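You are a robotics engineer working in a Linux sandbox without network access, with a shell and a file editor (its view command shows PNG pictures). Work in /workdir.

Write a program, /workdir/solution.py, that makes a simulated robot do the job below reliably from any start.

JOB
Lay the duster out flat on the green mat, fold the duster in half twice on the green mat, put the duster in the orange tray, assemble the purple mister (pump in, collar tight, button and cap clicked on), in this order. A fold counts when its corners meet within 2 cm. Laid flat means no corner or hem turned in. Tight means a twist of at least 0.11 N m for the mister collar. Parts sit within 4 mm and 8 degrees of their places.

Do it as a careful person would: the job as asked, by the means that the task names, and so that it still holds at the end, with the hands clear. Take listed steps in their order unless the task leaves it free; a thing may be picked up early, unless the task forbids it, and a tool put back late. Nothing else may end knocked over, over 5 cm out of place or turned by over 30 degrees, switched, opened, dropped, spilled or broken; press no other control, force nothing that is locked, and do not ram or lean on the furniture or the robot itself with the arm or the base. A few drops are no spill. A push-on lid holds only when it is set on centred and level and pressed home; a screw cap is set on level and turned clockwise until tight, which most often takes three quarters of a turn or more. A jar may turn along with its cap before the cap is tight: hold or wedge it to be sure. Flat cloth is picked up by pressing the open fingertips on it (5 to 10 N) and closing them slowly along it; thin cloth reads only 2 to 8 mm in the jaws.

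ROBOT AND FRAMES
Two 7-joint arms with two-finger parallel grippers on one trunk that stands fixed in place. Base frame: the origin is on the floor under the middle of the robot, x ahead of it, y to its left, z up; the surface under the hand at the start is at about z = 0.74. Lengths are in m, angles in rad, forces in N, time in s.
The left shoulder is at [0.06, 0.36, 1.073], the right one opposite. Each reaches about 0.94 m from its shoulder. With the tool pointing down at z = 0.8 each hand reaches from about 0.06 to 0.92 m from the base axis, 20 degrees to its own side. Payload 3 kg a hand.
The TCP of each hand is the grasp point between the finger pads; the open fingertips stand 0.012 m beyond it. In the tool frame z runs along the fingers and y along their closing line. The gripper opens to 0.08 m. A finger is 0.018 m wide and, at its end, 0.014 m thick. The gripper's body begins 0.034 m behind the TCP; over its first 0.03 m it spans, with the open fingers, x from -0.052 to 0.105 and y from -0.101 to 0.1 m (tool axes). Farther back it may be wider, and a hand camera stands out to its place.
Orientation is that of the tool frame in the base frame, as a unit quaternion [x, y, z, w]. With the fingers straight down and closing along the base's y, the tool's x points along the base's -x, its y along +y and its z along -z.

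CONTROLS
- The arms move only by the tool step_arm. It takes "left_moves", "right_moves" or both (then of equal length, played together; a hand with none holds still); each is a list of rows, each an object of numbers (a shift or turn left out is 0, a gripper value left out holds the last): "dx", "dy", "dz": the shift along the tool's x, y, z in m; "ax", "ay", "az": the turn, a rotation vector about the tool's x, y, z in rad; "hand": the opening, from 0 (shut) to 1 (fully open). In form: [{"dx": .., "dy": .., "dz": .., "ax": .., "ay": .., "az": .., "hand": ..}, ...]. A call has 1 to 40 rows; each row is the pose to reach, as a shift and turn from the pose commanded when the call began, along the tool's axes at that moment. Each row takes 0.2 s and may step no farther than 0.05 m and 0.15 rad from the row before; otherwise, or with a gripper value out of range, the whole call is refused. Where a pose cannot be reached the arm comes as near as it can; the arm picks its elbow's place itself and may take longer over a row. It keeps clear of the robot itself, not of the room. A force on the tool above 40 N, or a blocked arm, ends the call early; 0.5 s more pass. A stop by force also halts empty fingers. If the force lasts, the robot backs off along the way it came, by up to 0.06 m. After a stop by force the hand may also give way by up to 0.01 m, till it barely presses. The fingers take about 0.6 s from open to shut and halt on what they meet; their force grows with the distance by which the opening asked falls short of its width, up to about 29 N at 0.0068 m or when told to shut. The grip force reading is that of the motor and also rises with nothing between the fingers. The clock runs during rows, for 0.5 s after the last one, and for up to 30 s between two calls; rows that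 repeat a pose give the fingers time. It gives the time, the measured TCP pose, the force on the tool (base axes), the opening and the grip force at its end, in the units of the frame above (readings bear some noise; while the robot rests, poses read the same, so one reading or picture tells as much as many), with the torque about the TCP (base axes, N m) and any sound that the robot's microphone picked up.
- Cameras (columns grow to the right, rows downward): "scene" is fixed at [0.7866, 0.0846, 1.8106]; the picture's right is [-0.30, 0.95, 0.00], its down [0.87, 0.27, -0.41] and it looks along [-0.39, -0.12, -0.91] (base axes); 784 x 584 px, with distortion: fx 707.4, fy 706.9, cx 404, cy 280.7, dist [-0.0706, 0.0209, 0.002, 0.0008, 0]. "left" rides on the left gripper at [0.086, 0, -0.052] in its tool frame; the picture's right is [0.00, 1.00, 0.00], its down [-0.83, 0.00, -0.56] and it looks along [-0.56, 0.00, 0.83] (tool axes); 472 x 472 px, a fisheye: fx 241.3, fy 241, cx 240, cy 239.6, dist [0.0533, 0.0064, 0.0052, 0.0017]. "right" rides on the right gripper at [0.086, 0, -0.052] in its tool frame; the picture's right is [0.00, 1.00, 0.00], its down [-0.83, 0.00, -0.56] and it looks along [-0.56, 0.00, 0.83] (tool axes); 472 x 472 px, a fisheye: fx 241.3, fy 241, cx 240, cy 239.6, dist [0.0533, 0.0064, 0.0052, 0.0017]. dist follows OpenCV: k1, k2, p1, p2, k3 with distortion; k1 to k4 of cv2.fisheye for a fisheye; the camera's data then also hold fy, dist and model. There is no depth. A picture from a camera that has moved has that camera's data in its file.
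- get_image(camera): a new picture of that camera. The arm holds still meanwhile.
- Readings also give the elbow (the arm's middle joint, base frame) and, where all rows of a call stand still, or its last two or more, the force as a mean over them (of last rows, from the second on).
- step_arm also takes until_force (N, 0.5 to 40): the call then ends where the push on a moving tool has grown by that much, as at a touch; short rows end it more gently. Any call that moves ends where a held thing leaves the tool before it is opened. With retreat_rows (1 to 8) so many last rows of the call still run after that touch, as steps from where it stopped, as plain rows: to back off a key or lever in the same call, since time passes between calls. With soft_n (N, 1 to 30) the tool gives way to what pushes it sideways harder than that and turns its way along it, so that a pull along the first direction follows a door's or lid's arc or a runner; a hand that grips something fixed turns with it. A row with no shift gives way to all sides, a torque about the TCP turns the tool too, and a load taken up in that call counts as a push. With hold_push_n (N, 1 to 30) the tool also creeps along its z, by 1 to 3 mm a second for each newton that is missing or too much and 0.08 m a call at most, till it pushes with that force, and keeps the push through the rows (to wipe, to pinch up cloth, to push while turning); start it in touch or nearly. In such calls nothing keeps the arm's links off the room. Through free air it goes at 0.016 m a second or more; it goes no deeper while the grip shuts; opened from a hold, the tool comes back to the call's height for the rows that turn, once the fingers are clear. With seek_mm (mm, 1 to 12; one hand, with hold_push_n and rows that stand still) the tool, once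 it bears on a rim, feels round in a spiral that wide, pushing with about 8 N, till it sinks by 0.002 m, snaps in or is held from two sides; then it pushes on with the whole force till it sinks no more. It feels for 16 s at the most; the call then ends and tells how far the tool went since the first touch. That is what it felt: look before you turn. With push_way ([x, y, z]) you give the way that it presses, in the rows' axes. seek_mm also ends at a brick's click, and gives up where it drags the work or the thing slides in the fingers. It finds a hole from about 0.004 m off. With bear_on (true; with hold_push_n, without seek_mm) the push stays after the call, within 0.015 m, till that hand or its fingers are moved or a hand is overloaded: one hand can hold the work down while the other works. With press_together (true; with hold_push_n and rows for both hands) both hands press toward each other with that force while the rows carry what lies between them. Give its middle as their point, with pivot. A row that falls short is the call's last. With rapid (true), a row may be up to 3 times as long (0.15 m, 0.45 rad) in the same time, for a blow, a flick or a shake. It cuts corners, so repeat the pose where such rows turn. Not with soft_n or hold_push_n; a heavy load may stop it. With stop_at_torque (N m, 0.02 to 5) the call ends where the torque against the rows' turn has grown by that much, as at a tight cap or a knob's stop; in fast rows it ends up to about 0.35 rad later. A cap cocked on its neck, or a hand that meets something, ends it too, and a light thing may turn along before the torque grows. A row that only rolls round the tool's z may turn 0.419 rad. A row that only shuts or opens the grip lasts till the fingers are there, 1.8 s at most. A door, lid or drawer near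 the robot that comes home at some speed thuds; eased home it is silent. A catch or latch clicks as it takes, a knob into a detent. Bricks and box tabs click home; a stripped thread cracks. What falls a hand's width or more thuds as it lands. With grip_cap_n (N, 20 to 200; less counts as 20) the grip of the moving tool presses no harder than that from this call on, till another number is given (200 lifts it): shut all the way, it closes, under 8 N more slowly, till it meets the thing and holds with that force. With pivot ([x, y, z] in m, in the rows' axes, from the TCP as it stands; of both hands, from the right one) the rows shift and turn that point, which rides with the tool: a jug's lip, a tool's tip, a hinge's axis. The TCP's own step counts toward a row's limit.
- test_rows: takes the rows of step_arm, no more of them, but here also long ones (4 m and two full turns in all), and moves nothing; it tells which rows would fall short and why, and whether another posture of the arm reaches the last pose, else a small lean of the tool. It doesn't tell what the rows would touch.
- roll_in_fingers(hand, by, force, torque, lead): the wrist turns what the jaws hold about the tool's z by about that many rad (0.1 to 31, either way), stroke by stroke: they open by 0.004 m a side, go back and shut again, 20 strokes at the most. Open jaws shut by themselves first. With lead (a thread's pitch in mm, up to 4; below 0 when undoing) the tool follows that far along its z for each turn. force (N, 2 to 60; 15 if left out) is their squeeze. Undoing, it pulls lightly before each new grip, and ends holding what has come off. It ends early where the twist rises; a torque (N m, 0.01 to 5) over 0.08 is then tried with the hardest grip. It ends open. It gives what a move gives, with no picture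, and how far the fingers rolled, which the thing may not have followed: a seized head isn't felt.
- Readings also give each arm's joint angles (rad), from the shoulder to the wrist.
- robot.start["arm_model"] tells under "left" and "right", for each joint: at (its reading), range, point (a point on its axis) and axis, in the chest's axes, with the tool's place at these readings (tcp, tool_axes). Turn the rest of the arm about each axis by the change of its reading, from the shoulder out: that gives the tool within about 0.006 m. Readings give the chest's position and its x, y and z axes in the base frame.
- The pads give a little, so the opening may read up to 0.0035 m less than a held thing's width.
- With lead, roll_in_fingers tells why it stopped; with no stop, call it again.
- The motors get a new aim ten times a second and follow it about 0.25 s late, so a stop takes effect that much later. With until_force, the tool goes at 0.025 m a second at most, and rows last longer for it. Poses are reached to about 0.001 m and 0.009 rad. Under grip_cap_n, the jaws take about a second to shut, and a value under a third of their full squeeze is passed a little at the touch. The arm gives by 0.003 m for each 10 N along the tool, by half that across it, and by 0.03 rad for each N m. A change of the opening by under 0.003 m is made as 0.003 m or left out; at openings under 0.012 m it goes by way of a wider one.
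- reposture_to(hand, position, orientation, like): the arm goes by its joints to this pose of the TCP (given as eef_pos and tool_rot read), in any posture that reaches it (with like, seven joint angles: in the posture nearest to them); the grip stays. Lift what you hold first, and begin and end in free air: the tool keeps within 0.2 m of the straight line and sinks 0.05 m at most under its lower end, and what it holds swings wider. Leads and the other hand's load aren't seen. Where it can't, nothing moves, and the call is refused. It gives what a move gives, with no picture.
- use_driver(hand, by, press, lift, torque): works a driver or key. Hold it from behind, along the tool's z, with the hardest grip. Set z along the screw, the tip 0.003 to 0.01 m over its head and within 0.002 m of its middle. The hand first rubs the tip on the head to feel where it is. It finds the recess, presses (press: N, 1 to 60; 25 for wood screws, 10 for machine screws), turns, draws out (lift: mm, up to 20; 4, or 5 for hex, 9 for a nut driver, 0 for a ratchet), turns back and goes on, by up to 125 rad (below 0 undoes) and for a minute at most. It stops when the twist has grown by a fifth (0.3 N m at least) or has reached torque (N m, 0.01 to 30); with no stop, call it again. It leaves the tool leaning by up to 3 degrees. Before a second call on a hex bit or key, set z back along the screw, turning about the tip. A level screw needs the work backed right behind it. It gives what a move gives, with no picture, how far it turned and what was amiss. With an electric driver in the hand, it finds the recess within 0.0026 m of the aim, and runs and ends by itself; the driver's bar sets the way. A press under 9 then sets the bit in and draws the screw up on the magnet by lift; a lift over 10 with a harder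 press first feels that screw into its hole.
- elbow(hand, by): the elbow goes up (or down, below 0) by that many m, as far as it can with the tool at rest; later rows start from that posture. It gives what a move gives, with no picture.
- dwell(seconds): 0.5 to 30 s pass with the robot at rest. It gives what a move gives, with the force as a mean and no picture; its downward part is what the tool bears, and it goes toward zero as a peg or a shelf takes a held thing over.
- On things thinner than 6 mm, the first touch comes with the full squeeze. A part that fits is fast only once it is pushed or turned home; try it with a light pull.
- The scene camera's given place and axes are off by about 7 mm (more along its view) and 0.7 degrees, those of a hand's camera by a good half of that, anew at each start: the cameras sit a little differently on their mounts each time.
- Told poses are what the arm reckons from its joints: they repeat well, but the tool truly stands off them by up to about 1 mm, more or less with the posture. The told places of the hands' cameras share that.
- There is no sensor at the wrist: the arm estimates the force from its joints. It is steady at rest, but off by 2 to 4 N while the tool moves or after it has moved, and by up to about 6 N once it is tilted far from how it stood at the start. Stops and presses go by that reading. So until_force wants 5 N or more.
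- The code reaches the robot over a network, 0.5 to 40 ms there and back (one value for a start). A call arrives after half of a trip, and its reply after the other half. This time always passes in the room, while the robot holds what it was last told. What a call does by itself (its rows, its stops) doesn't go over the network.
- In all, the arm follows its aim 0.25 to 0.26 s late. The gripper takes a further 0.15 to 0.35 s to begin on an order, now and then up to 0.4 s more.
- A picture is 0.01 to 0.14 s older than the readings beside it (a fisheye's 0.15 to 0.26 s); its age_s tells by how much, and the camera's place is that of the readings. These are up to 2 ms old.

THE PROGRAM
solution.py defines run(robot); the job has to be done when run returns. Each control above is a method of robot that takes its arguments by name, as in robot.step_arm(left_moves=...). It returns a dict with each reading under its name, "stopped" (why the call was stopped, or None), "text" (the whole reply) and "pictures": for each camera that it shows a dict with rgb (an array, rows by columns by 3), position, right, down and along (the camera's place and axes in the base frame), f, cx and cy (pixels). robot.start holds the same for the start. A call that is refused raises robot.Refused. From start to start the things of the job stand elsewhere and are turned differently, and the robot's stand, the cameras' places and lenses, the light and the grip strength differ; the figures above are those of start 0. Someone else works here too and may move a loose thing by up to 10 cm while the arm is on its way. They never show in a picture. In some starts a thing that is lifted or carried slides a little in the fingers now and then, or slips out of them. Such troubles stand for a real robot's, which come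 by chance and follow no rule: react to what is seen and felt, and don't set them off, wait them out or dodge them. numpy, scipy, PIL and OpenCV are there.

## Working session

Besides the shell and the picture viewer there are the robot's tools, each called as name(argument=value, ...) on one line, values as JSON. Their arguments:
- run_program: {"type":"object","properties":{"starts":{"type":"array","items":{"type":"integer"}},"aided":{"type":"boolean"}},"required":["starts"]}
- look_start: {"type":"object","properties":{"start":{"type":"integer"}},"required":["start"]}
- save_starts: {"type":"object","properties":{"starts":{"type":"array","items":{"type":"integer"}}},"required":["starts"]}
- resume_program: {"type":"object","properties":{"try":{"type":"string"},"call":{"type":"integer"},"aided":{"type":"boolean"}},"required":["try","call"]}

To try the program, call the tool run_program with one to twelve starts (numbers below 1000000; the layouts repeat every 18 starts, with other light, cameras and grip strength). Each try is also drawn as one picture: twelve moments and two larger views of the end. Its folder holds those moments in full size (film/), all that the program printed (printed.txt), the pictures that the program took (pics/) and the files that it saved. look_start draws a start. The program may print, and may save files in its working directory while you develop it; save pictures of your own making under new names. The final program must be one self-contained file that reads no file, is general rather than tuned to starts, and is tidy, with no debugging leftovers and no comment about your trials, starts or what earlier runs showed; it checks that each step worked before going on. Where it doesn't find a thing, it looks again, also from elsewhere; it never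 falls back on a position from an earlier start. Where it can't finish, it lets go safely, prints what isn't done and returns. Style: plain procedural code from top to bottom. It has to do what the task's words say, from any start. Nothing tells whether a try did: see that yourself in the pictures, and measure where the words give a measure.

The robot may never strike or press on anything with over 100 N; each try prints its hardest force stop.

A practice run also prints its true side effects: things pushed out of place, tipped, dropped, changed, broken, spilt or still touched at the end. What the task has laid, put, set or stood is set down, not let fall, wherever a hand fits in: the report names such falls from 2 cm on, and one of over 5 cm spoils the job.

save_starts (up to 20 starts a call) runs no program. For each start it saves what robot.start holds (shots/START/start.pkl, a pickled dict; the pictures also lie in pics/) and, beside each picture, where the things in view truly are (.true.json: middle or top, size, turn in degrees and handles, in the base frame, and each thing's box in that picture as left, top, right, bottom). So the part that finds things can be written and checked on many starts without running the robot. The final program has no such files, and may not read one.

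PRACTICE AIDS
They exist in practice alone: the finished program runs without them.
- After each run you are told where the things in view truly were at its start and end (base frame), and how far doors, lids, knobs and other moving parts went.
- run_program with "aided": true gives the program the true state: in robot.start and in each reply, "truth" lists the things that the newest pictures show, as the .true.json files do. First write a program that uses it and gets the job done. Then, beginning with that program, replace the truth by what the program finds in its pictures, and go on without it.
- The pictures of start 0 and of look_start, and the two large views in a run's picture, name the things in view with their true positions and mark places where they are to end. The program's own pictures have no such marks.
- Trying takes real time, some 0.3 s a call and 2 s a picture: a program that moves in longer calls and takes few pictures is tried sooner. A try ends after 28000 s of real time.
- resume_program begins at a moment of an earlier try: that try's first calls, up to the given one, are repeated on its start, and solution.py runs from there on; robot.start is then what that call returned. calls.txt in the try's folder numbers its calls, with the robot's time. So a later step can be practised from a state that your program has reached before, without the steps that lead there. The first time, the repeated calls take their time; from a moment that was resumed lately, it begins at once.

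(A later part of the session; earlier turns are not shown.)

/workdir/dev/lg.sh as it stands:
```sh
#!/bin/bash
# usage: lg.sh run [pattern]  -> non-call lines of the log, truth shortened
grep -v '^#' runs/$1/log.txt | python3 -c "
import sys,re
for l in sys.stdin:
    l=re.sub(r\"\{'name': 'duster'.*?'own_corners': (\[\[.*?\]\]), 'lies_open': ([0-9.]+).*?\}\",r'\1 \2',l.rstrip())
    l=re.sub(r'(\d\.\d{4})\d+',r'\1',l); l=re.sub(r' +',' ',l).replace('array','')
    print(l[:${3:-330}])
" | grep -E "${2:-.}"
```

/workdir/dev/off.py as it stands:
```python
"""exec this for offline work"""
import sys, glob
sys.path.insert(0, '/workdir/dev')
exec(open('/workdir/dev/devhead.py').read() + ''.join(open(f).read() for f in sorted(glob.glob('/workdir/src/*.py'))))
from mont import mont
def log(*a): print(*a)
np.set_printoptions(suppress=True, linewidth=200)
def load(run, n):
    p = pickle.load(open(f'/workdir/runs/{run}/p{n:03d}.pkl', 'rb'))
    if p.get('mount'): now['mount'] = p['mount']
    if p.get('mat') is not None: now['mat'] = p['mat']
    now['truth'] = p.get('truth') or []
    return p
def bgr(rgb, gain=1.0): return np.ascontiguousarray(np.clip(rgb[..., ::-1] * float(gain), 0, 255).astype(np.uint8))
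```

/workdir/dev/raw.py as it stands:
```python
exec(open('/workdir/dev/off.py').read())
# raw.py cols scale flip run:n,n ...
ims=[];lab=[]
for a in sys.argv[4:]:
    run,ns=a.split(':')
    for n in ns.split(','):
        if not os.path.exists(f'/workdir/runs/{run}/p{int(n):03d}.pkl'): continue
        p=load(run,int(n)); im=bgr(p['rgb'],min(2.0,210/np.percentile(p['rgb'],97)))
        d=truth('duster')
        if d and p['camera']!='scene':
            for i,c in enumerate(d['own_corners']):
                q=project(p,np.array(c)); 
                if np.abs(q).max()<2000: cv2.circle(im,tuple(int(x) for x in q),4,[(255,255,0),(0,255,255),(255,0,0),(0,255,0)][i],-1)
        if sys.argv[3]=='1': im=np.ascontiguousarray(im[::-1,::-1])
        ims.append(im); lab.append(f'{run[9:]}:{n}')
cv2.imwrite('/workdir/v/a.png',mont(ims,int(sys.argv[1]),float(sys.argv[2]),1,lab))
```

resume_program(try="026_start6", call=169, aided=true)

```text
start 6: the program ran to its end; ended at 354 s after 71 calls; force stops 1, the hardest at 40 N; side effects: none; picture: runs/036_start6/film.png
truly, at the start (base frame, m): duster middle [0.496, 0.126, 0.764], its own corners [[0.473, 0.079, 0.744], [0.434, 0.136, 0.754], [0.575, 0.151, 0.744], [0.564, 0.084, 0.745]], 19% lying open; green mat top [0.475, 0.068, 0.743], turned 90.0 degrees; duster tray top [0.623, -0.262, 0.744], turned -93.0 degrees; mister pump middle [0.409, -0.335, 0.817], turned -90.0 degrees; mister collar middle [0.35, -0.326, 0.76], turned -174.0 degrees; spray button middle [0.4, -0.274, 0.756], turned 136.0 degrees; mister cap middle [0.334, -0.216, 0.762], turned 87.0 degrees; coriander pot middle [0.485, -0.425, 0.767], turned 90.0 degrees; cumin pot middle [0.565, -0.425, 0.767], turned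 90.0 degrees; salt pot middle [0.405, -0.425, 0.767], turned 90.0 degrees; spice spoon middle [0.636, -0.43, 0.779], turned -90.0 degrees; chilli pot middle [0.485, -0.507, 0.767], turned 90.0 degrees; pepper pot middle [0.405, -0.507, 0.767], turned 90.0 degrees; spice spoon middle [0.636, -0.5, 0.779], turned -90.0 degrees; turmeric pot middle [0.325, -0.425, 0.767], turned 90.0 degrees; mister bottle middle [0.39, -0.188, 0.81], turned -90.0 degrees
truly, at the end (base frame, m): duster middle [0.396, 0.095, 0.757], its own corners [[0.329, 0.053, 0.775], [0.312, 0.067, 0.782], [0.308, 0.053, 0.781], [0.315, 0.058, 0.779]], 15% lying open; green mat top [0.475, 0.068, 0.743], turned 90.0 degrees; duster tray top [0.623, -0.262, 0.744], turned -93.0 degrees; mister pump middle [0.409, -0.335, 0.817], turned -90.0 degrees; mister collar middle [0.35, -0.326, 0.76], turned -174.0 degrees; spray button middle [0.4, -0.274, 0.756], turned 136.0 degrees; mister cap middle [0.334, -0.216, 0.762], turned 85.0 degrees; salt pot middle [0.405, -0.425, 0.767], turned 90.0 degrees; mister bottle middle [0.39, -0.188, 0.81], turned -90.0 degrees; turmeric pot middle [0.325, -0.425, 0.767], turned 90.0 degrees; coriander pot middle [0.485, -0.425, 0.767], turned 90.0 degrees; mister board middle [0.375, -0.25, 0.786], turned -90.0 degrees; pepper pot middle [0.405, -0.507, 0.767], turned 90.0 degrees; cardamom pot middle [0.325, -0.507, 0.767], turned 90.0 degrees; chilli pot middle [0.485, -0.507, 0.767], turned 90.0 degrees; cumin pot middle [0.565, -0.425, 0.767], turned 90.0 degrees
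truly, parts that move: brown carton right top flap turns from 90 (shut) to 0 (open) degrees: -0 at the start, -0 to -0 on the way, -0 at the end; brown carton right wall turns from 90 (shut) to 0 (open) degrees: 2 at the start, 2 to 2 on the way, 2 at the end; brown carton back top flap turns from 90 (shut) to 0 (open) degrees: 0 at the start, 0 to 0 on the way, 0 at the end; brown carton back wall turns from 90 (shut) to 0 (open) degrees: 178 at the start, 178 to 178 on the way, 178 at the end; brown carton right bottom flap turns from 90 (shut) to 0 (open) degrees: -0 at the start, -0 to -0 on the way, -0 at the end; brown carton back bottom flap turns from 90 (shut) to 0 (open) degrees: 0 at the start, 0 to 0 on the way, 0 at the end
```

```bash
cd /workdir; R=$(ls runs | tail -1); echo $R; dev/lg.sh $R 'LOOK|GAPS|PINCH|MISS' 200 | tail -n +2; python3 dev/raw.py 6 0.55 1 $R:2,3,4,5,6,7
```

```text
036_start6
LOOK 2 fold2 call 27 t 283.9 0.28 [(154, 6), (157, 2), (167, 7), (156, 4)] [[0.582, 0.093, 0.746], [0.584, 0.088, 0.757], [0.592, 0.079, 0.746], [0.586, 0.075, 0.745]] 0.27
PINCH -0.002 [('right', 0.7556, 0.0053, 2.8)]
LOOK 4 V1 call 50 t 319.8 0.18 [(149, 16), (156, 4), (225, 39)] [[0.545, 0.086, 0.754], [0.553, 0.081, 0.762], [0.56, 0.072, 0.751], [0.555, 0.076, 0.75]] 0.17
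GAPS along [-8. -0. 7. 2.] across [ 7. 2. -7. -3.] max 21
PINCH -0.002 [('right', 0.7555, 0.0065, 4.3)]
LOOK 7 V2 call 71 t 354.0 0.165 [(130, 9), (39, 16), (200, 11), (141, 14)] [[0.329, 0.053, 0.775], [0.312, 0.067, 0.782], [0.308, 0.053, 0.781], [0.315, 0.058, 0.779]] 0.15
GAPS along [13. -4. -8. -1.] across [-5. 9. -5. 0.] max 23
```

View /workdir/v/a.png

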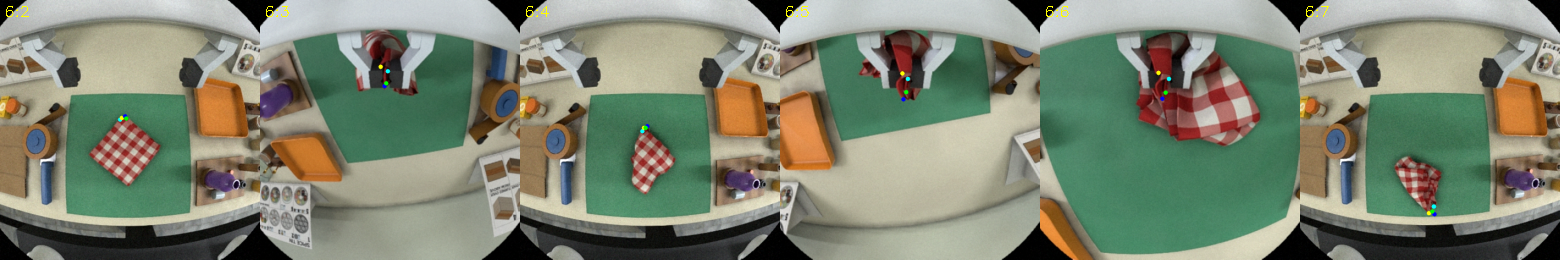

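```bash
cd /workdir; ls; ls dev src; wc -l src/*.py
```

```text
dev
pics
runs
shots
solution.py
src
start0
v
dev:
base.py
build.py
cam.py
devhead.py
e1.py
e10.py
e11.py
e12.py
e13.py
e14.py
e15.py
e16.py
e17.py
e18.py
e19.py
e2.py
e20.py
e21.py
e22.py
e23.py
e3.py
e4.py
e5.py
e6.py
e7.py
e8.py
e9.py
k1.py
k2.py
k3.py
lg.sh
looks.sh
mont.py
off.py
old50.py
own.py
raw.py
show.py
sumc.py
t1.py
t2.py
t3.py
tops.py
x.py

src:
10_motion.py
15_hand.py
20_camera.py
30_mat.py
40_cloth_see.py
50_cloth_move.py
  233 src/10_motion.py
   31 src/15_hand.py
  126 src/20_camera.py
   98 src/30_mat.py
   78 src/40_cloth_see.py
  439 src/50_cloth_move.py
 1005 total
```

```bash
cd /workdir; cat src/10_motion.py src/15_hand.py; cat dev/devhead.py dev/show.py dev/build.py
```

```text
import cv2
import numpy as np
from scipy import ndimage
from scipy.optimize import least_squares
from scipy.spatial.transform import Rotation

cv2.setNumThreads(1)

TABLE = 0.74
TIP = 0.012                     # the fingertips stand this far beyond the TCP
FULL_OPEN = 0.08
HANDS = ("left", "right")
SIDE = {"left": 1.0, "right": -1.0}
SHOULDER = {"left": np.array([0.06, 0.36, 1.073]), "right": np.array([0.06, -0.36, 1.073])}
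DOWN = np.diag([-1.0, 1.0, -1.0])
UP = np.array([0.0, 0.0, 1.0])

now = {}                        # the robot, its latest readings and what has been measured so far


# ---------------------------------------------------------------- poses
# A pose is [x, y, z, yaw, lean_x, lean_y]: the tool points down, is turned by yaw about the vertical
# (its camera then lies toward yaw + pi) and is leaned by a level rotation vector.

def unit(v):
    v = np.asarray(v, float)
    return v / (np.linalg.norm(v) + 1e-12)


def heading(angle):
    return np.array([np.cos(angle), np.sin(angle)])


def bearing(v):
    return float(np.arctan2(v[1], v[0]))


def wrap(angle):
    return (angle + np.pi) % (2 * np.pi) - np.pi


def turned(vector):
    return Rotation.from_rotvec(vector).as_matrix()


def pose(xy, z, yaw, pitch=0.0, roll=0.0):
    """A positive pitch raises the hand's camera."""
    lean = pitch * heading(yaw + np.pi / 2) - roll * heading(yaw)
    return np.array([xy[0], xy[1], z, yaw, lean[0], lean[1]])


def shifted(q, by):
    return q + np.r_[by, np.zeros(6 - len(by))]


def axes(q):
    return turned([q[4], q[5], 0.0]) @ turned([0.0, 0.0, q[3]]) @ DOWN


def middle_yaw(hand, q):
    """The yaw at which the last joint is in the middle of its range."""
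    wrist = q[:3] - 0.207 * axes(q)[:, 2]
    return bearing(wrist - SHOULDER[hand]) - SIDE[hand] * 0.9


def unwound(hand, q):
    """The same pose with the yaw counted so that the wrist can turn to it."""
    middle = middle_yaw(hand, q)
    return np.r_[q[:3], middle + wrap(q[3] - middle), q[4:]]


def pose_of(hand, point, matrix):
    swing = np.cross(-UP, matrix[:, 2])
    lean = unit(swing) * np.arctan2(np.linalg.norm(swing), -matrix[2, 2])
    upright = turned(-lean) @ matrix @ DOWN
    return unwound(hand, np.r_[point, bearing(upright[:, 0]), lean[:2]])


def tool(hand):
    return pose_of(hand, np.array(now[hand + "_eef_pos"]), Rotation.from_quat(now[hand + "_tool_rot"]).as_matrix())


def stretch(hand, q):
    """The distance from the shoulder to the wrist."""
    along = axes(q)[:, 2]
    back = SHOULDER[hand] - (q[:3] - 0.207 * along)
    return float(np.linalg.norm(back - 0.088 * unit(back - along * (back @ along))))


def can_reach(hand, q):
    return 0.24 < stretch(hand, q) < 0.705 and abs(wrap(q[3] - middle_yaw(hand, q))) < 2.35


def leaned_to_reach(hand, q):
    """The pose, with the fingers leaning outward as far as the arm needs to get there."""
    out = unit((q[:3] - SHOULDER[hand])[:2])
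    for lean in np.arange(0.0, 1.1, 0.02):
        trial = shifted(q, [0, 0, 0, 0, lean * out[1], -lean * out[0]])
        if stretch(hand, trial) < 0.69:
            break
    return trial


def arm_frames(hand, joints):
    """A point on each joint's axis, these axes, and the tool's place and axes."""
    model = now["arm_model"][hand]
    matrix, shift = np.array(now["chest axes"], float).T, np.array(now["chest position"], float)
    points, spins = np.array(model["point"]), np.array(model["axis"])
    steps = turned(spins * (joints - model["at"])[:, None])
    for i, step in enumerate(steps):
        point = points[i].copy()
        points[i], spins[i] = shift + matrix @ point, matrix @ spins[i]
        shift, matrix = shift + matrix @ (point - step @ point), matrix @ step
    return points, spins, shift + matrix @ model["tcp"], matrix @ np.array(model["tool_axes"]).T


def posture(hand, q):
    """Joint angles for the pose, with the elbow up and no joint near its end; None if there are none."""
    low, high = np.array(now["arm_model"][hand]["range"]).T
    joints = np.array([0.5, 0.1, 0.0, 2.0, 0.0, 1.05, -0.4])
    start = pose_of(hand, *arm_frames(hand, joints)[2:])
    for share in np.r_[np.linspace(0.07, 1.0, 14), np.ones(26)]:
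        aim = start + (unwound(hand, q) - start) * share
        points, spins, place, matrix = arm_frames(hand, joints)
        error = np.r_[aim[:3] - place, Rotation.from_matrix(axes(aim) @ matrix.T).as_rotvec()]
        jacobian = np.r_[np.cross(spins, place - points).T, spins.T]
        inverse = jacobian.T @ np.linalg.inv(jacobian @ jacobian.T + 2e-4 * np.eye(6))
        spare = np.linalg.svd(jacobian)[2][-1]
        pull = -0.5 * ((2 * joints - low - high) / (high - low)) ** 9 - 0.3 * joints * [0, 0, 1, 0, 0, 0, 0]
        change = inverse @ error + spare * (spare @ pull)
        joints = np.clip(joints + change / max(1.0, 2 * np.abs(change).max()), low + 0.04, high - 0.04)
    return joints if np.linalg.norm(error[:3]) < 0.002 and np.linalg.norm(error[3:]) < 0.01 else None


# ---------------------------------------------------------------- moving

def order(control, **arguments):
    started = time.time()  #dev
    reply = getattr(now["robot"], control)(**arguments)
    now.update({name: value for name, value in reply.items() if name != "pictures"})
    log_call(control, arguments, reply, started)  #dev
    return reply


def opening(hand):
    return now[hand + "_gripper_width"]


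def row_to(start, goal, width=None):
    back = axes(start).T
    change = np.r_[back @ (goal[:3] - start[:3]), Rotation.from_matrix(back @ axes(goal)).as_rotvec()]
    row = dict(zip(("dx", "dy", "dz", "ax", "ay", "az"), map(float, change)))
    if width is not None:
        row["hand"] = float(np.clip(width / FULL_OPEN, 0.0, 1.0))
    return row


def follow(paths, step=0.08, turn=0.3, widths=None, rest=0, **options):
    """Move the hands together through their lists of poses. Returns why they were stopped, or None."""
    widths = widths or {}
    last = {hand: tool(hand) for hand in paths}
    track = []
    for goals in zip(*paths.values()):
        goals = dict(zip(paths, goals))
        count = max(max(np.linalg.norm((goals[h] - last[h])[:3]) / step, np.linalg.norm((goals[h] - last[h])[3:]) / turn)
                    for h in paths)
        count = max(1, int(np.ceil(count - 0.02)))
        track += [{h: last[h] + (goals[h] - last[h]) * (i + 1) / count for h in paths} for i in range(count)]
        last = goals
    track += [last] * rest
    if step > 0.048 or turn > 0.145:
        options["rapid"] = True
    while track:
        start = {hand: tool(hand) for hand in paths}
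        count = 1
        while count < min(40, len(track)) and all(np.linalg.norm((track[count][h] - start[h])[3:]) < 3.0 for h in paths):
            count += 1
        rows = {h + "_moves": [row_to(start[h], goals[h], widths.get(h)) for goals in track[:count]] for h in paths}
        aim, track = track[count - 1], track[count:]
        if order("step_arm", **rows, **options)["stopped"]:
            return now["stopped"]
        if any(np.linalg.norm(gap[:3]) > 0.02 or np.linalg.norm(gap[3:]) > 0.1 for gap in (tool(h) - aim[h] for h in paths)):
            return "out of reach"
    return None


def move(hand, *goals, width=None, **options):
    return follow({hand: list(goals)}, widths={hand: width}, **options)


def creep(hand, *goals, step=0.03, **options):
    return move(hand, *goals, step=step, turn=0.14, **options)


def set_jaws(widths, rows=1, **options):
    moves = {hand + "_moves": [{"hand": float(np.clip(width / FULL_OPEN, 0.0, 1.0))}] * rows for hand, width in widths.items()}
    return order("step_arm", **moves, **options)


def swing(hand, q):
    """Go to a pose through free air, and into a good posture for it."""
    joints = posture(hand, q)
    try:
        if joints is not None:
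            return order("reposture_to", hand=hand, position=q[:3].tolist(), like=joints.tolist(),
                         orientation=Rotation.from_matrix(axes(q)).as_quat().tolist())["stopped"]
    except now["robot"].Refused as error:
        log("REFUSED", hand, q.round(3), joints.round(2), error)  #dev
        pass
    log("NO POSTURE", hand, q.round(3), joints)  #dev
    return move(hand, unwound(hand, q))


def raised(hand, q, height):
    return leaned_to_reach(hand, np.r_[q[:2], height, q[3:]]) if q[2] < height - 0.005 else q


def travel(goals, height=0.98, widths=None, **options):
    """Up to a safe height, across, and down to the goals."""
    far = {hand: q for hand, q in goals.items() if np.abs((unwound(hand, q) - tool(hand)) * [10, 10, 0, 1, 1, 1]).max() > 0.1}
    low = {hand: [raised(hand, tool(hand), height)] for hand in far if tool(hand)[2] < height - 0.005}
    stop = follow(low) if low else None
    if all(tool(hand)[2] > min(0.9, height - 0.01) for hand in low):
        stop = None
    for hand, goal in far.items():
        stop = stop or swing(hand, raised(hand, goal, height))
    return stop or follow({hand: [unwound(hand, goal)] for hand, goal in goals.items()}, widths=widths, **options)


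def parking(hand):
    return pose([0.40, SIDE[hand] * 0.42 + now.get("mat", [0.0, 0.1])[1]], 1.08, 0.0)


# ---------------------------------------------------------------- the hand's shape, in the tool frame

def block(x, y, z):
    lines = [np.linspace(low, high, int(np.ceil((high - low) / 0.009)) + 1) for low, high in (x, y, z)]
    grid = np.stack(np.meshgrid(*lines, indexing="ij"), -1)
    shell = np.ones(grid.shape[:3], bool)
    shell[1:-1, 1:-1, 1:-1] = False
    return grid[shell]


BODY = np.concatenate([block((-0.021, 0.021), (-0.102, 0.102), (-0.07, -0.034)),
                       block((-0.032, 0.032), (-0.102, 0.102), (-0.105, -0.07)),
                       block((-0.053, -0.028), (-0.017, 0.017), (-0.078, -0.038)),
                       block((0.073, 0.109), (-0.016, 0.016), (-0.08, -0.044)),
                       block((0.03, 0.073), (-0.012, 0.012), (-0.1, -0.06)),
                       block((-0.045, 0.045), (-0.045, 0.045), (-0.2, -0.105)),
                       block((-0.07, -0.03), (-0.07, -0.03), (-0.14, -0.1))])
FINGER = np.array([[x, share * np.interp(z, [-0.034, 0.0, TIP], [0.026, 0.016, 0.014]), z]
                   for x in (-0.0095, -0.003, 0.003, 0.0095) for share in (0.0, 0.33, 0.67, 1.0)
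                   for z in np.linspace(-0.034, TIP, 9)])


def body_points(q):
    return q[:3] + BODY @ axes(q).T


def finger_points(q, width):
    one = FINGER + [0.0, width / 2, 0.0]
    return q[:3] + np.concatenate([one, one * [1, -1, 1]]) @ axes(q).T


import time, pickle, os, sys
def log(*a):
    with open('log.txt', 'a') as f: print(*a, file=f)
def truth(name):
    d = [x for x in now.get('truth', []) if x['name'] == name]
    return d[0] if d else None
def log_call(control, arguments, reply, started):
    now['calls'] = now.get('calls', 0) + 1
    with open('moves.pkl', 'ab') as f: pickle.dump((control, arguments, {k: v for k, v in reply.items() if k.startswith(('left_', 'right_', 'time', 'stopped'))}), f)
    if control == 'get_image':
        log(f"#{now['calls']} image {arguments['camera']} -> p{now.get('npic', 0) + 1:03d}"); return
    hs = [h for h in HANDS if h + '_moves' in arguments or arguments.get('hand') == h]
    opts = {k: v for k, v in arguments.items() if not k.endswith('_moves') and k != 'rapid'}
    n = max([len(v) for k, v in arguments.items() if k.endswith('_moves')] + [0])
    s = f"#{now['calls']} t={now['time']:.1f} ({time.time() - started:.0f}s) {control if control != 'step_arm' else ''} n{n} {opts or ''}"
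    for h in hs:
        s += f" {h[0].upper()} {np.round(tool(h)[:3], 4).tolist()} {np.round(tool(h)[3:], 2).tolist()} F{now[h + '_force']} w{opening(h)} J{np.round(now[h + '_joint angles'], 1).tolist()}"
    extra = [l for l in reply['text'].split('\n') if not l.startswith(('time', 'left_', 'right_', 'chest', 'left joints', 'right joints', 'truth'))]
    log(s, ('| ' + ' '.join(extra)[:260]) if extra else '')
def keep_picture(shot):
    now['npic'] = now.get('npic', 0) + 1
    pickle.dump(dict(shot, truth=now.get('truth'), mat=now.get('mat'), mount=now.get('mount'), call=now['calls']), open(f"p{now['npic']:03d}.pkl", 'wb'))
def begin(robot):
    now.clear(); now.update({k: v for k, v in robot.start.items() if k != 'pictures'}, robot=robot)
def start_number():
    return int(os.getcwd().split('start')[-1])
def restore(run, n):
    p = pickle.load(open(f'/workdir/runs/{run}/p{n:03d}.pkl', 'rb')); now['mat'] = p['mat']; now['mount'] = p['mount']
def show(v,tag='flat?'):
    if v is None: log('LOOK',now['npic'],tag,'call',now['calls'],'t',now['time'],0); return
    log('LOOK',now['npic'],tag,'call',now['calls'],'t',now['time'],round(cloth_area(v)/0.09,3),[(int(e['length']*1000),int(e['stray']*1000)) for e in cloth_edges(v)],truth('duster'))
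def gaps(way):
    c=np.array(truth('duster')['own_corners']); m=c.mean(0)
    return 'along',((c-m)[:,:2]@heading(way)*1000).round(),'across',((c-m)[:,:2]@heading(way+np.pi/2)*1000).round(),'max',round(1000*max(np.linalg.norm(a-b) for a in c for b in c))
import sys, glob, re
final = '--final' in sys.argv
extra = [a for a in sys.argv[1:] if not a.startswith('--')]
s = ''.join(open(f).read() for f in sorted(glob.glob('/workdir/src/*.py')))
if final:
    s = ''.join(l for l in s.splitlines(True) if not l.rstrip().endswith('#dev'))
else:
    s = open('/workdir/dev/devhead.py').read() + s + ''.join(open(f).read() for f in extra)
s = s.rstrip() + '\n'
compile(s, 'solution.py', 'exec')
open('/workdir/solution.py', 'w').write(s)
print('built', len(s.splitlines()), 'lines')
```

```bash
cd /workdir; cat src/20_camera.py src/30_mat.py src/40_cloth_see.py
```

```text
# ---------------------------------------------------------------- cameras

def picture(camera):
    shot = dict(order("get_image", camera=camera)["pictures"][camera], camera=camera)
    if camera in HANDS:
        shot["opening"] = opening(camera)
        shot["tool"] = tool(camera)
    keep_picture(shot)  #dev
    return shot


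def viewpoint(shot, mount=None):
    """The camera's place and its axes (as rows), with the measured error of its mount taken out."""
    if mount is None:
        mount = now.get("mount", {}).get(shot["camera"], np.zeros(6))
    u, _, v = np.linalg.svd(np.array([shot["right"], shot["down"], shot["along"]], float))
    return shot["position"] + mount[:3] @ u @ v, turned(mount[3:]) @ u @ v


def fisheye_angle(angle, k):
    square = angle * angle
    return angle * (1 + square * (k[0] + square * (k[1] + square * (k[2] + square * k[3]))))


def project(shot, points, mount=None):
    place, rows = viewpoint(shot, mount)
    local = (np.asarray(points, float) - place) @ rows.T
    radius = np.hypot(local[..., 0], local[..., 1]) + 1e-12
    scale = fisheye_angle(np.arctan2(radius, local[..., 2]), shot["dist"]) / radius
    return np.stack([shot["f"] * scale * local[..., 0] + shot["cx"], shot["fy"] * scale * local[..., 1] + shot["cy"]], -1)


def rays(shot, pixels, mount=None):
    flat = (np.asarray(pixels, float) - [shot["cx"], shot["cy"]]) / [shot["f"], shot["fy"]]
    radius = np.linalg.norm(flat, axis=-1) + 1e-12
    table = np.linspace(0.0, 1.6, 400)
    angle = np.interp(radius, fisheye_angle(table, shot["dist"]), table)
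    local = np.concatenate([flat * (np.sin(angle) / radius)[..., None], np.cos(angle)[..., None]], -1)
    return local @ viewpoint(shot, mount)[1]


def on_level(shot, pixels, z, mount=None):
    place, way = viewpoint(shot, mount)[0], rays(shot, pixels, mount)
    return place + way * ((z - place[2]) / np.minimum(way[..., 2], -1e-3))[..., None]


def in_sight(shot, pixels):
    """Which pixels lie inside the lens's circle and are not covered by the hand's own body or fingers."""
    x, y = (pixels[..., 0] - shot["cx"]), (pixels[..., 1] - shot["cy"])
    size = shot["rgb"].shape
    inside = (np.abs(pixels - [size[1] / 2, size[0] / 2]) < np.array([size[1], size[0]]) / 2 - 3).all(-1)
    x, y = x / shot["f"], y / shot["fy"]
    gap = 8.6 * shot["opening"] / 2
    finger = (y > 0.21) & (np.abs(x) > gap - 0.06) & (np.abs(x) < gap + 0.22 + 0.85 * (y - 0.21))
    return inside & (np.hypot(x, y) < 1.12) & (y < 0.62 - 0.16 * x * x) & ~finger


def sample(image, pixels):
    flat = np.asarray(pixels, np.float32).reshape(-1, pixels.shape[-2], 2)
    values = cv2.remap(image, flat[..., 0], flat[..., 1], cv2.INTER_LINEAR, borderMode=cv2.BORDER_REPLICATE)
    return values.reshape(pixels.shape[:-1] + image.shape[2:])


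def top_view(shot, centre, half, z, cell=0.001):
    """The picture laid out on a level: rows run along x and columns along y."""
    line = np.arange(-half + cell / 2, half, cell)
    x, y = np.meshgrid(centre[0] + line, centre[1] + line, indexing="ij")
    pixels = project(shot, np.stack([x, y, np.full_like(x, z)], -1))
    return {"rgb": sample(shot["rgb"].astype(np.float32), pixels), "seen": in_sight(shot, pixels),
            "origin": np.array([x[0, 0], y[0, 0]]), "cell": cell}


def to_world(view, cells):
    """From (column, row) of a top view to (x, y)."""
    return view["origin"] + np.asarray(cells, float)[..., ::-1] * view["cell"]


def to_cells(view, points):
    return ((np.asarray(points, float)[..., :2] - view["origin"]) / view["cell"])[..., ::-1]


def tints(rgb, blur=1.0):
    """Redness and blueness against green, and brightness, all as logarithms."""
    logs = np.log(cv2.GaussianBlur(rgb.astype(np.float32), (0, 0), blur) + 4.0)
    return logs[..., 0] - logs[..., 1], logs[..., 2] - logs[..., 1], logs.mean(-1)


def disc(radius):
    return cv2.getStructuringElement(cv2.MORPH_ELLIPSE, (2 * radius + 1, 2 * radius + 1))


def opened(mask, radius):
    return cv2.morphologyEx(mask.astype(np.uint8), cv2.MORPH_OPEN, disc(radius)) > 0


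def closed(mask, radius):
    return cv2.morphologyEx(mask.astype(np.uint8), cv2.MORPH_CLOSE, disc(radius)) > 0


def grown(mask, radius):
    return cv2.dilate(mask.astype(np.uint8), disc(radius)) > 0


def patches(mask, least=1):
    """The connected parts of a mask, the largest first."""
    count, labels, stats, _ = cv2.connectedComponentsWithStats(mask.astype(np.uint8))
    ranked = sorted(range(1, count), key=lambda i: -stats[i, cv2.CC_STAT_AREA])
    return [labels == i for i in ranked[:12] if stats[i, cv2.CC_STAT_AREA] >= least]


def outline(mask):
    found = cv2.findContours(mask.astype(np.uint8), cv2.RETR_EXTERNAL, cv2.CHAIN_APPROX_NONE)[0]
    return max(found, key=len)[:, 0].astype(np.float32)


def view_pose(hand, xy, height, yaw=0.0, pitch=0.35, ahead=0.0):
    """The pose that puts the hand's camera at this height, over xy or so far short of it."""
    q = pose(np.asarray(xy)[:2] - ahead * heading(yaw), height, yaw, pitch)
    return leaned_to_reach(hand, shifted(q, -axes(q) @ [0.086, 0.0, -0.052]))


def look_from(hand, q):
    travel({hand: q}, widths={hand: FULL_OPEN}, rest=1)
    return picture(hand)


# ---------------------------------------------------------------- the mat, and the cameras' mounts
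# The mat is [x, y, yaw, half its side].

MAT_TOP = TABLE + 0.003
MAT_HALF = 0.195


def rough_mat(shots):
    green = None
    for shot in shots:
        view = top_view(shot, [0.6, 0.1], 0.6, MAT_TOP, 0.004)
        red, blue, _ = tints(view["rgb"])
        mask = opened((red < -0.35) & (blue < 0.02) & (blue > red) & view["seen"], 2)
        green = mask if green is None else green | mask
    for patch in patches(green, 2000):
        box = to_world(view, cv2.boxPoints(cv2.minAreaRect(outline(patch))))
        sides = np.linalg.norm(box - np.roll(box, 1, 0), axis=1)
        if np.abs(sides - 2 * MAT_HALF).max() < 0.05:
            return np.r_[box.mean(0), wrap(4 * bearing(box[1] - box[0])) / 4, MAT_HALF]
    return None


def mat_edge_pixels(shot, mat, mount, reach):
    """Where green gives way to the table in the picture: a list of pixels for each side of the mat."""
    found = []
    steps = np.linspace(-reach, reach, int(4 * reach) + 1)
    image = shot["rgb"].astype(np.float32)
    for side in range(4):
        out = heading(mat[2] + side * np.pi / 2)
        line = mat[:2] + mat[3] * out + np.outer(np.linspace(-0.17, 0.17, 50), [-out[1], out[0]])
        middle, beyond, beside = (project(shot, np.c_[line + by, np.full(len(line), MAT_TOP)], mount)
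                                  for by in (0.0, 0.002 * out, 0.002 * np.array([-out[1], out[0]])))
        along = (beside - middle) / np.linalg.norm(beside - middle, axis=1, keepdims=True)
        across = along[:, ::-1] * [1, -1]
        across *= np.sign((across * (beyond - middle)).sum(1))[:, None]
        probes = middle[:, None] + steps[None, :, None] * across[:, None]
        colours = sum(sample(image, probes + k * along[:, None]) for k in (-1.5, 0.0, 1.5)) / 3
        inner, outer = colours[:, :3].mean(1) + 4, colours[:, -3:].mean(1) + 4
        share = ((colours + 4 - inner[:, None]) * (outer - inner)[:, None]).sum(2) / (((outer - inner) ** 2).sum(1)[:, None] + 1)
        good = in_sight(shot, probes).all(1) & (inner[:, 0] < 0.75 * inner[:, 1]) & (outer[:, 0] > 1.5 * inner[:, 0])
        good &= (np.abs(np.log(outer[:, 0] / outer[:, 1])) < 0.2) & (np.abs(np.diff(share > 0.5, axis=1)).sum(1) == 1)
        pixels = []
        for i in np.flatnonzero(good):
            k = int(np.argmax(share[i] > 0.5))
            pixels.append(middle[i] + across[i] * np.interp(0.5, share[i, k - 1:k + 1], steps[k - 1:k + 1]) if k else middle[i])
        found.append(np.reshape(pixels, (-1, 2)))
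    return found


def fit_mat_and_mounts(shots, mat):
    """The mat's edges, seen from several poses, tell where it lies and how each camera truly sits on its hand."""
    def mount_of(values, shot):
        return values[4:10] if shot["camera"] == "left" else values[10:16]

    def misses(values):
        parts = [values[4:] / np.tile([0.004] * 3 + [0.007] * 3, 2), [(values[3] - MAT_HALF) / 0.001]]
        for shot, sides in zip(shots, edges):
            for side, pixels in enumerate(sides):
                if len(pixels):
                    out = heading(values[2] + side * np.pi / 2)
                    outside = (shot["position"][:2] - mat[:2]) @ out > MAT_HALF
                    points = on_level(shot, pixels, TABLE if outside else MAT_TOP, mount_of(values, shot))
                    sight = points - shot["position"]
                    slant = np.hypot(sight[:, :2] @ out, sight[:, 2]) / np.abs(sight[:, 2])
                    parts.append(((points[:, :2] - values[:2]) @ out - values[3]) / (0.003 * slant * np.linalg.norm(sight, axis=1)))
        return np.concatenate(parts)

    values = np.r_[mat, np.zeros(12)]
    for reach in (18, 8, 4):
        edges = [mat_edge_pixels(shot, values[:4], mount_of(values, shot), reach) for shot in shots]
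        fit = least_squares(misses, values, loss="soft_l1", x_scale=0.005, max_nfev=12)
        values = fit.x
    log("mat", values[:4].round(4), "mounts", values[4:10].round(4), values[10:].round(4), "points", [sum(map(len, e)) for e in edges], "rms", np.sqrt(np.mean(fit.fun ** 2)).round(2))  #dev
    now["mat"] = values[:4]
    now["mount"] = {"left": values[4:10], "right": values[10:]}


def find_mat(start):
    shots = [dict(start["pictures"][hand], camera=hand, opening=opening(hand)) for hand in HANDS]
    for spot in ([0.55, 0.12], [0.65, 0.25], [0.5, -0.05], None):
        mat = rough_mat(shots)
        if mat is not None or spot is None:
            break
        travel({"right": parking("right")})
        shots = [look_from("left", view_pose("left", spot, 1.2))]
    if mat is None:
        return False
    now["mat"] = mat
    shots = []
    for hand, other in (("right", "left"), ("left", "right")):
        travel({other: parking(other)})
        near = mat[:2] + ([-0.08, -0.08] if hand == "right" else [-0.03, 0.0])
        for height, yaw, pitch in ((0.99, 2.6, 0.45), (1.12, 1.4, 0.1), (0.95, 0.7, 0.6), (1.15, 0.0, 0.3)):
            shots.append(look_from(hand, view_pose(hand, near, height, -SIDE[hand] * yaw, pitch)))
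    fit_mat_and_mounts(shots, mat)
    return True


# ---------------------------------------------------------------- seeing the duster

def on_mat(points, margin=0.0):
    mat = now["mat"]
    offset = np.asarray(points)[..., :2] - mat[:2]
    return np.maximum(np.abs(offset @ heading(mat[2])), np.abs(offset @ heading(mat[2] + np.pi / 2))) < mat[3] - margin


def cell_places(view):
    return to_world(view, np.stack(np.meshgrid(*map(np.arange, view["seen"].shape[::-1])), -1))


def cloth_view(shot, centre=None, z=MAT_TOP + 0.002):
    """A top view with the duster's mask, or None where it isn't to be seen."""
    view = top_view(shot, now["mat"][:2] if centre is None else centre, 0.29, z)
    red, blue, light = tints(view["rgb"])
    mat = on_mat(cell_places(view), 0.004) & view["seen"]
    green = mat & (red < -0.35)
    bare = np.median(red[green]) if green.sum() > 500 else -0.65
    dyed = opened((red > 0.3) & (blue > -0.2) & (blue < 0.25) & view["seen"], 1)
    woven = closed(dyed, 14)
    mask = opened(np.where(mat, (red > 0.55 * bare) & (blue < 0.3) & grown(dyed, 24), woven), 2)
    found = [p for p in patches(mask, 3000) if (p & dyed).sum() > 0.35 * p.sum()]
    if not found:
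        return None
    view.update(mask=ndimage.binary_fill_holes(found[0]), red=red, light=light)
    return view


def cloth_rim(view):
    """The outline, counter-clockwise, with a point every millimetre."""
    rim = to_world(view, ndimage.gaussian_filter1d(outline(view["mask"]), 2.0, axis=0, mode="wrap"))
    rim = rim if cv2.contourArea(rim.astype(np.float32), True) > 0 else rim[::-1]
    run = np.r_[0.0, np.cumsum(np.linalg.norm(np.diff(rim, axis=0), axis=1))]
    return np.stack([np.interp(np.arange(0.0, run[-1], 0.001), run, rim[:, k]) for k in (0, 1)], 1)


def cloth_tips(view, most=99):
    """The outline's tips, counter-clockwise: where their two edges would meet, the ways along these, and the outline to the next tip.
    Where there are too many, those are left out that add the least to the area between them."""
    rim = cloth_rim(view)
    ahead, behind = np.roll(rim, -35, 0) - rim, np.roll(rim, 35, 0) - rim
    angles = (np.arctan2(behind[:, 1], behind[:, 0]) - np.arctan2(ahead[:, 1], ahead[:, 0])) % (2 * np.pi)
    found = np.flatnonzero((angles == ndimage.minimum_filter1d(angles, 70, mode="wrap")) & (angles < 2.25))
    while len(found) > most:
        found = np.delete(found, np.argmax([cv2.contourArea(np.delete(rim[found], i, 0).astype(np.float32)) for i in range(len(found))]))
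    tips = []
    for index, following in zip(found, np.r_[found[1:], found[:1] + len(rim)]):
        runs = [rim[(index + way * np.arange(14, 72)) % len(rim)] for way in (1, -1)]
        ways = [np.linalg.svd(run - run.mean(0), full_matrices=False)[2][0] for run in runs]
        ways = [way * np.sign(way @ (run[-1] - run[0])) for way, run in zip(ways, runs)]
        steps = np.linalg.lstsq(np.c_[ways[0], -ways[1]], runs[1].mean(0) - runs[0].mean(0), rcond=None)[0]
        meeting = runs[0].mean(0) + steps[0] * ways[0]
        blunt = np.linalg.norm(meeting - rim[index])
        tips.append({"at": meeting if blunt < 0.02 else rim[index], "end": rim[index], "ahead": ways[0], "behind": ways[1],
                     "blunt": blunt, "angle": (bearing(ways[1]) - bearing(ways[0])) % (2 * np.pi), "edge": rim[np.arange(index, following) % len(rim)]})
    return tips


def is_corner(tip, leeway=1.0):
    return abs(tip["angle"] - np.pi / 2) < 0.3 * leeway and tip["blunt"] < 0.012 * leeway


def cloth_edges(view, most=99):
    """The edges from tip to tip: both tips, the length, how far the outline strays from it, and the way into the cloth."""
    tips = cloth_tips(view, most)
    edges = []
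    for first, second in zip(tips, tips[1:] + tips[:1]):
        inward = bearing(second["at"] - first["at"]) + np.pi / 2
        edges.append({"tips": (first, second), "length": np.linalg.norm(second["at"] - first["at"]), "inward": wrap(inward),
                      "stray": np.abs((first["edge"] - first["at"]) @ heading(inward)).max()})
    return edges


def cloth_area(view):
    return view["mask"].sum() * view["cell"] ** 2
```

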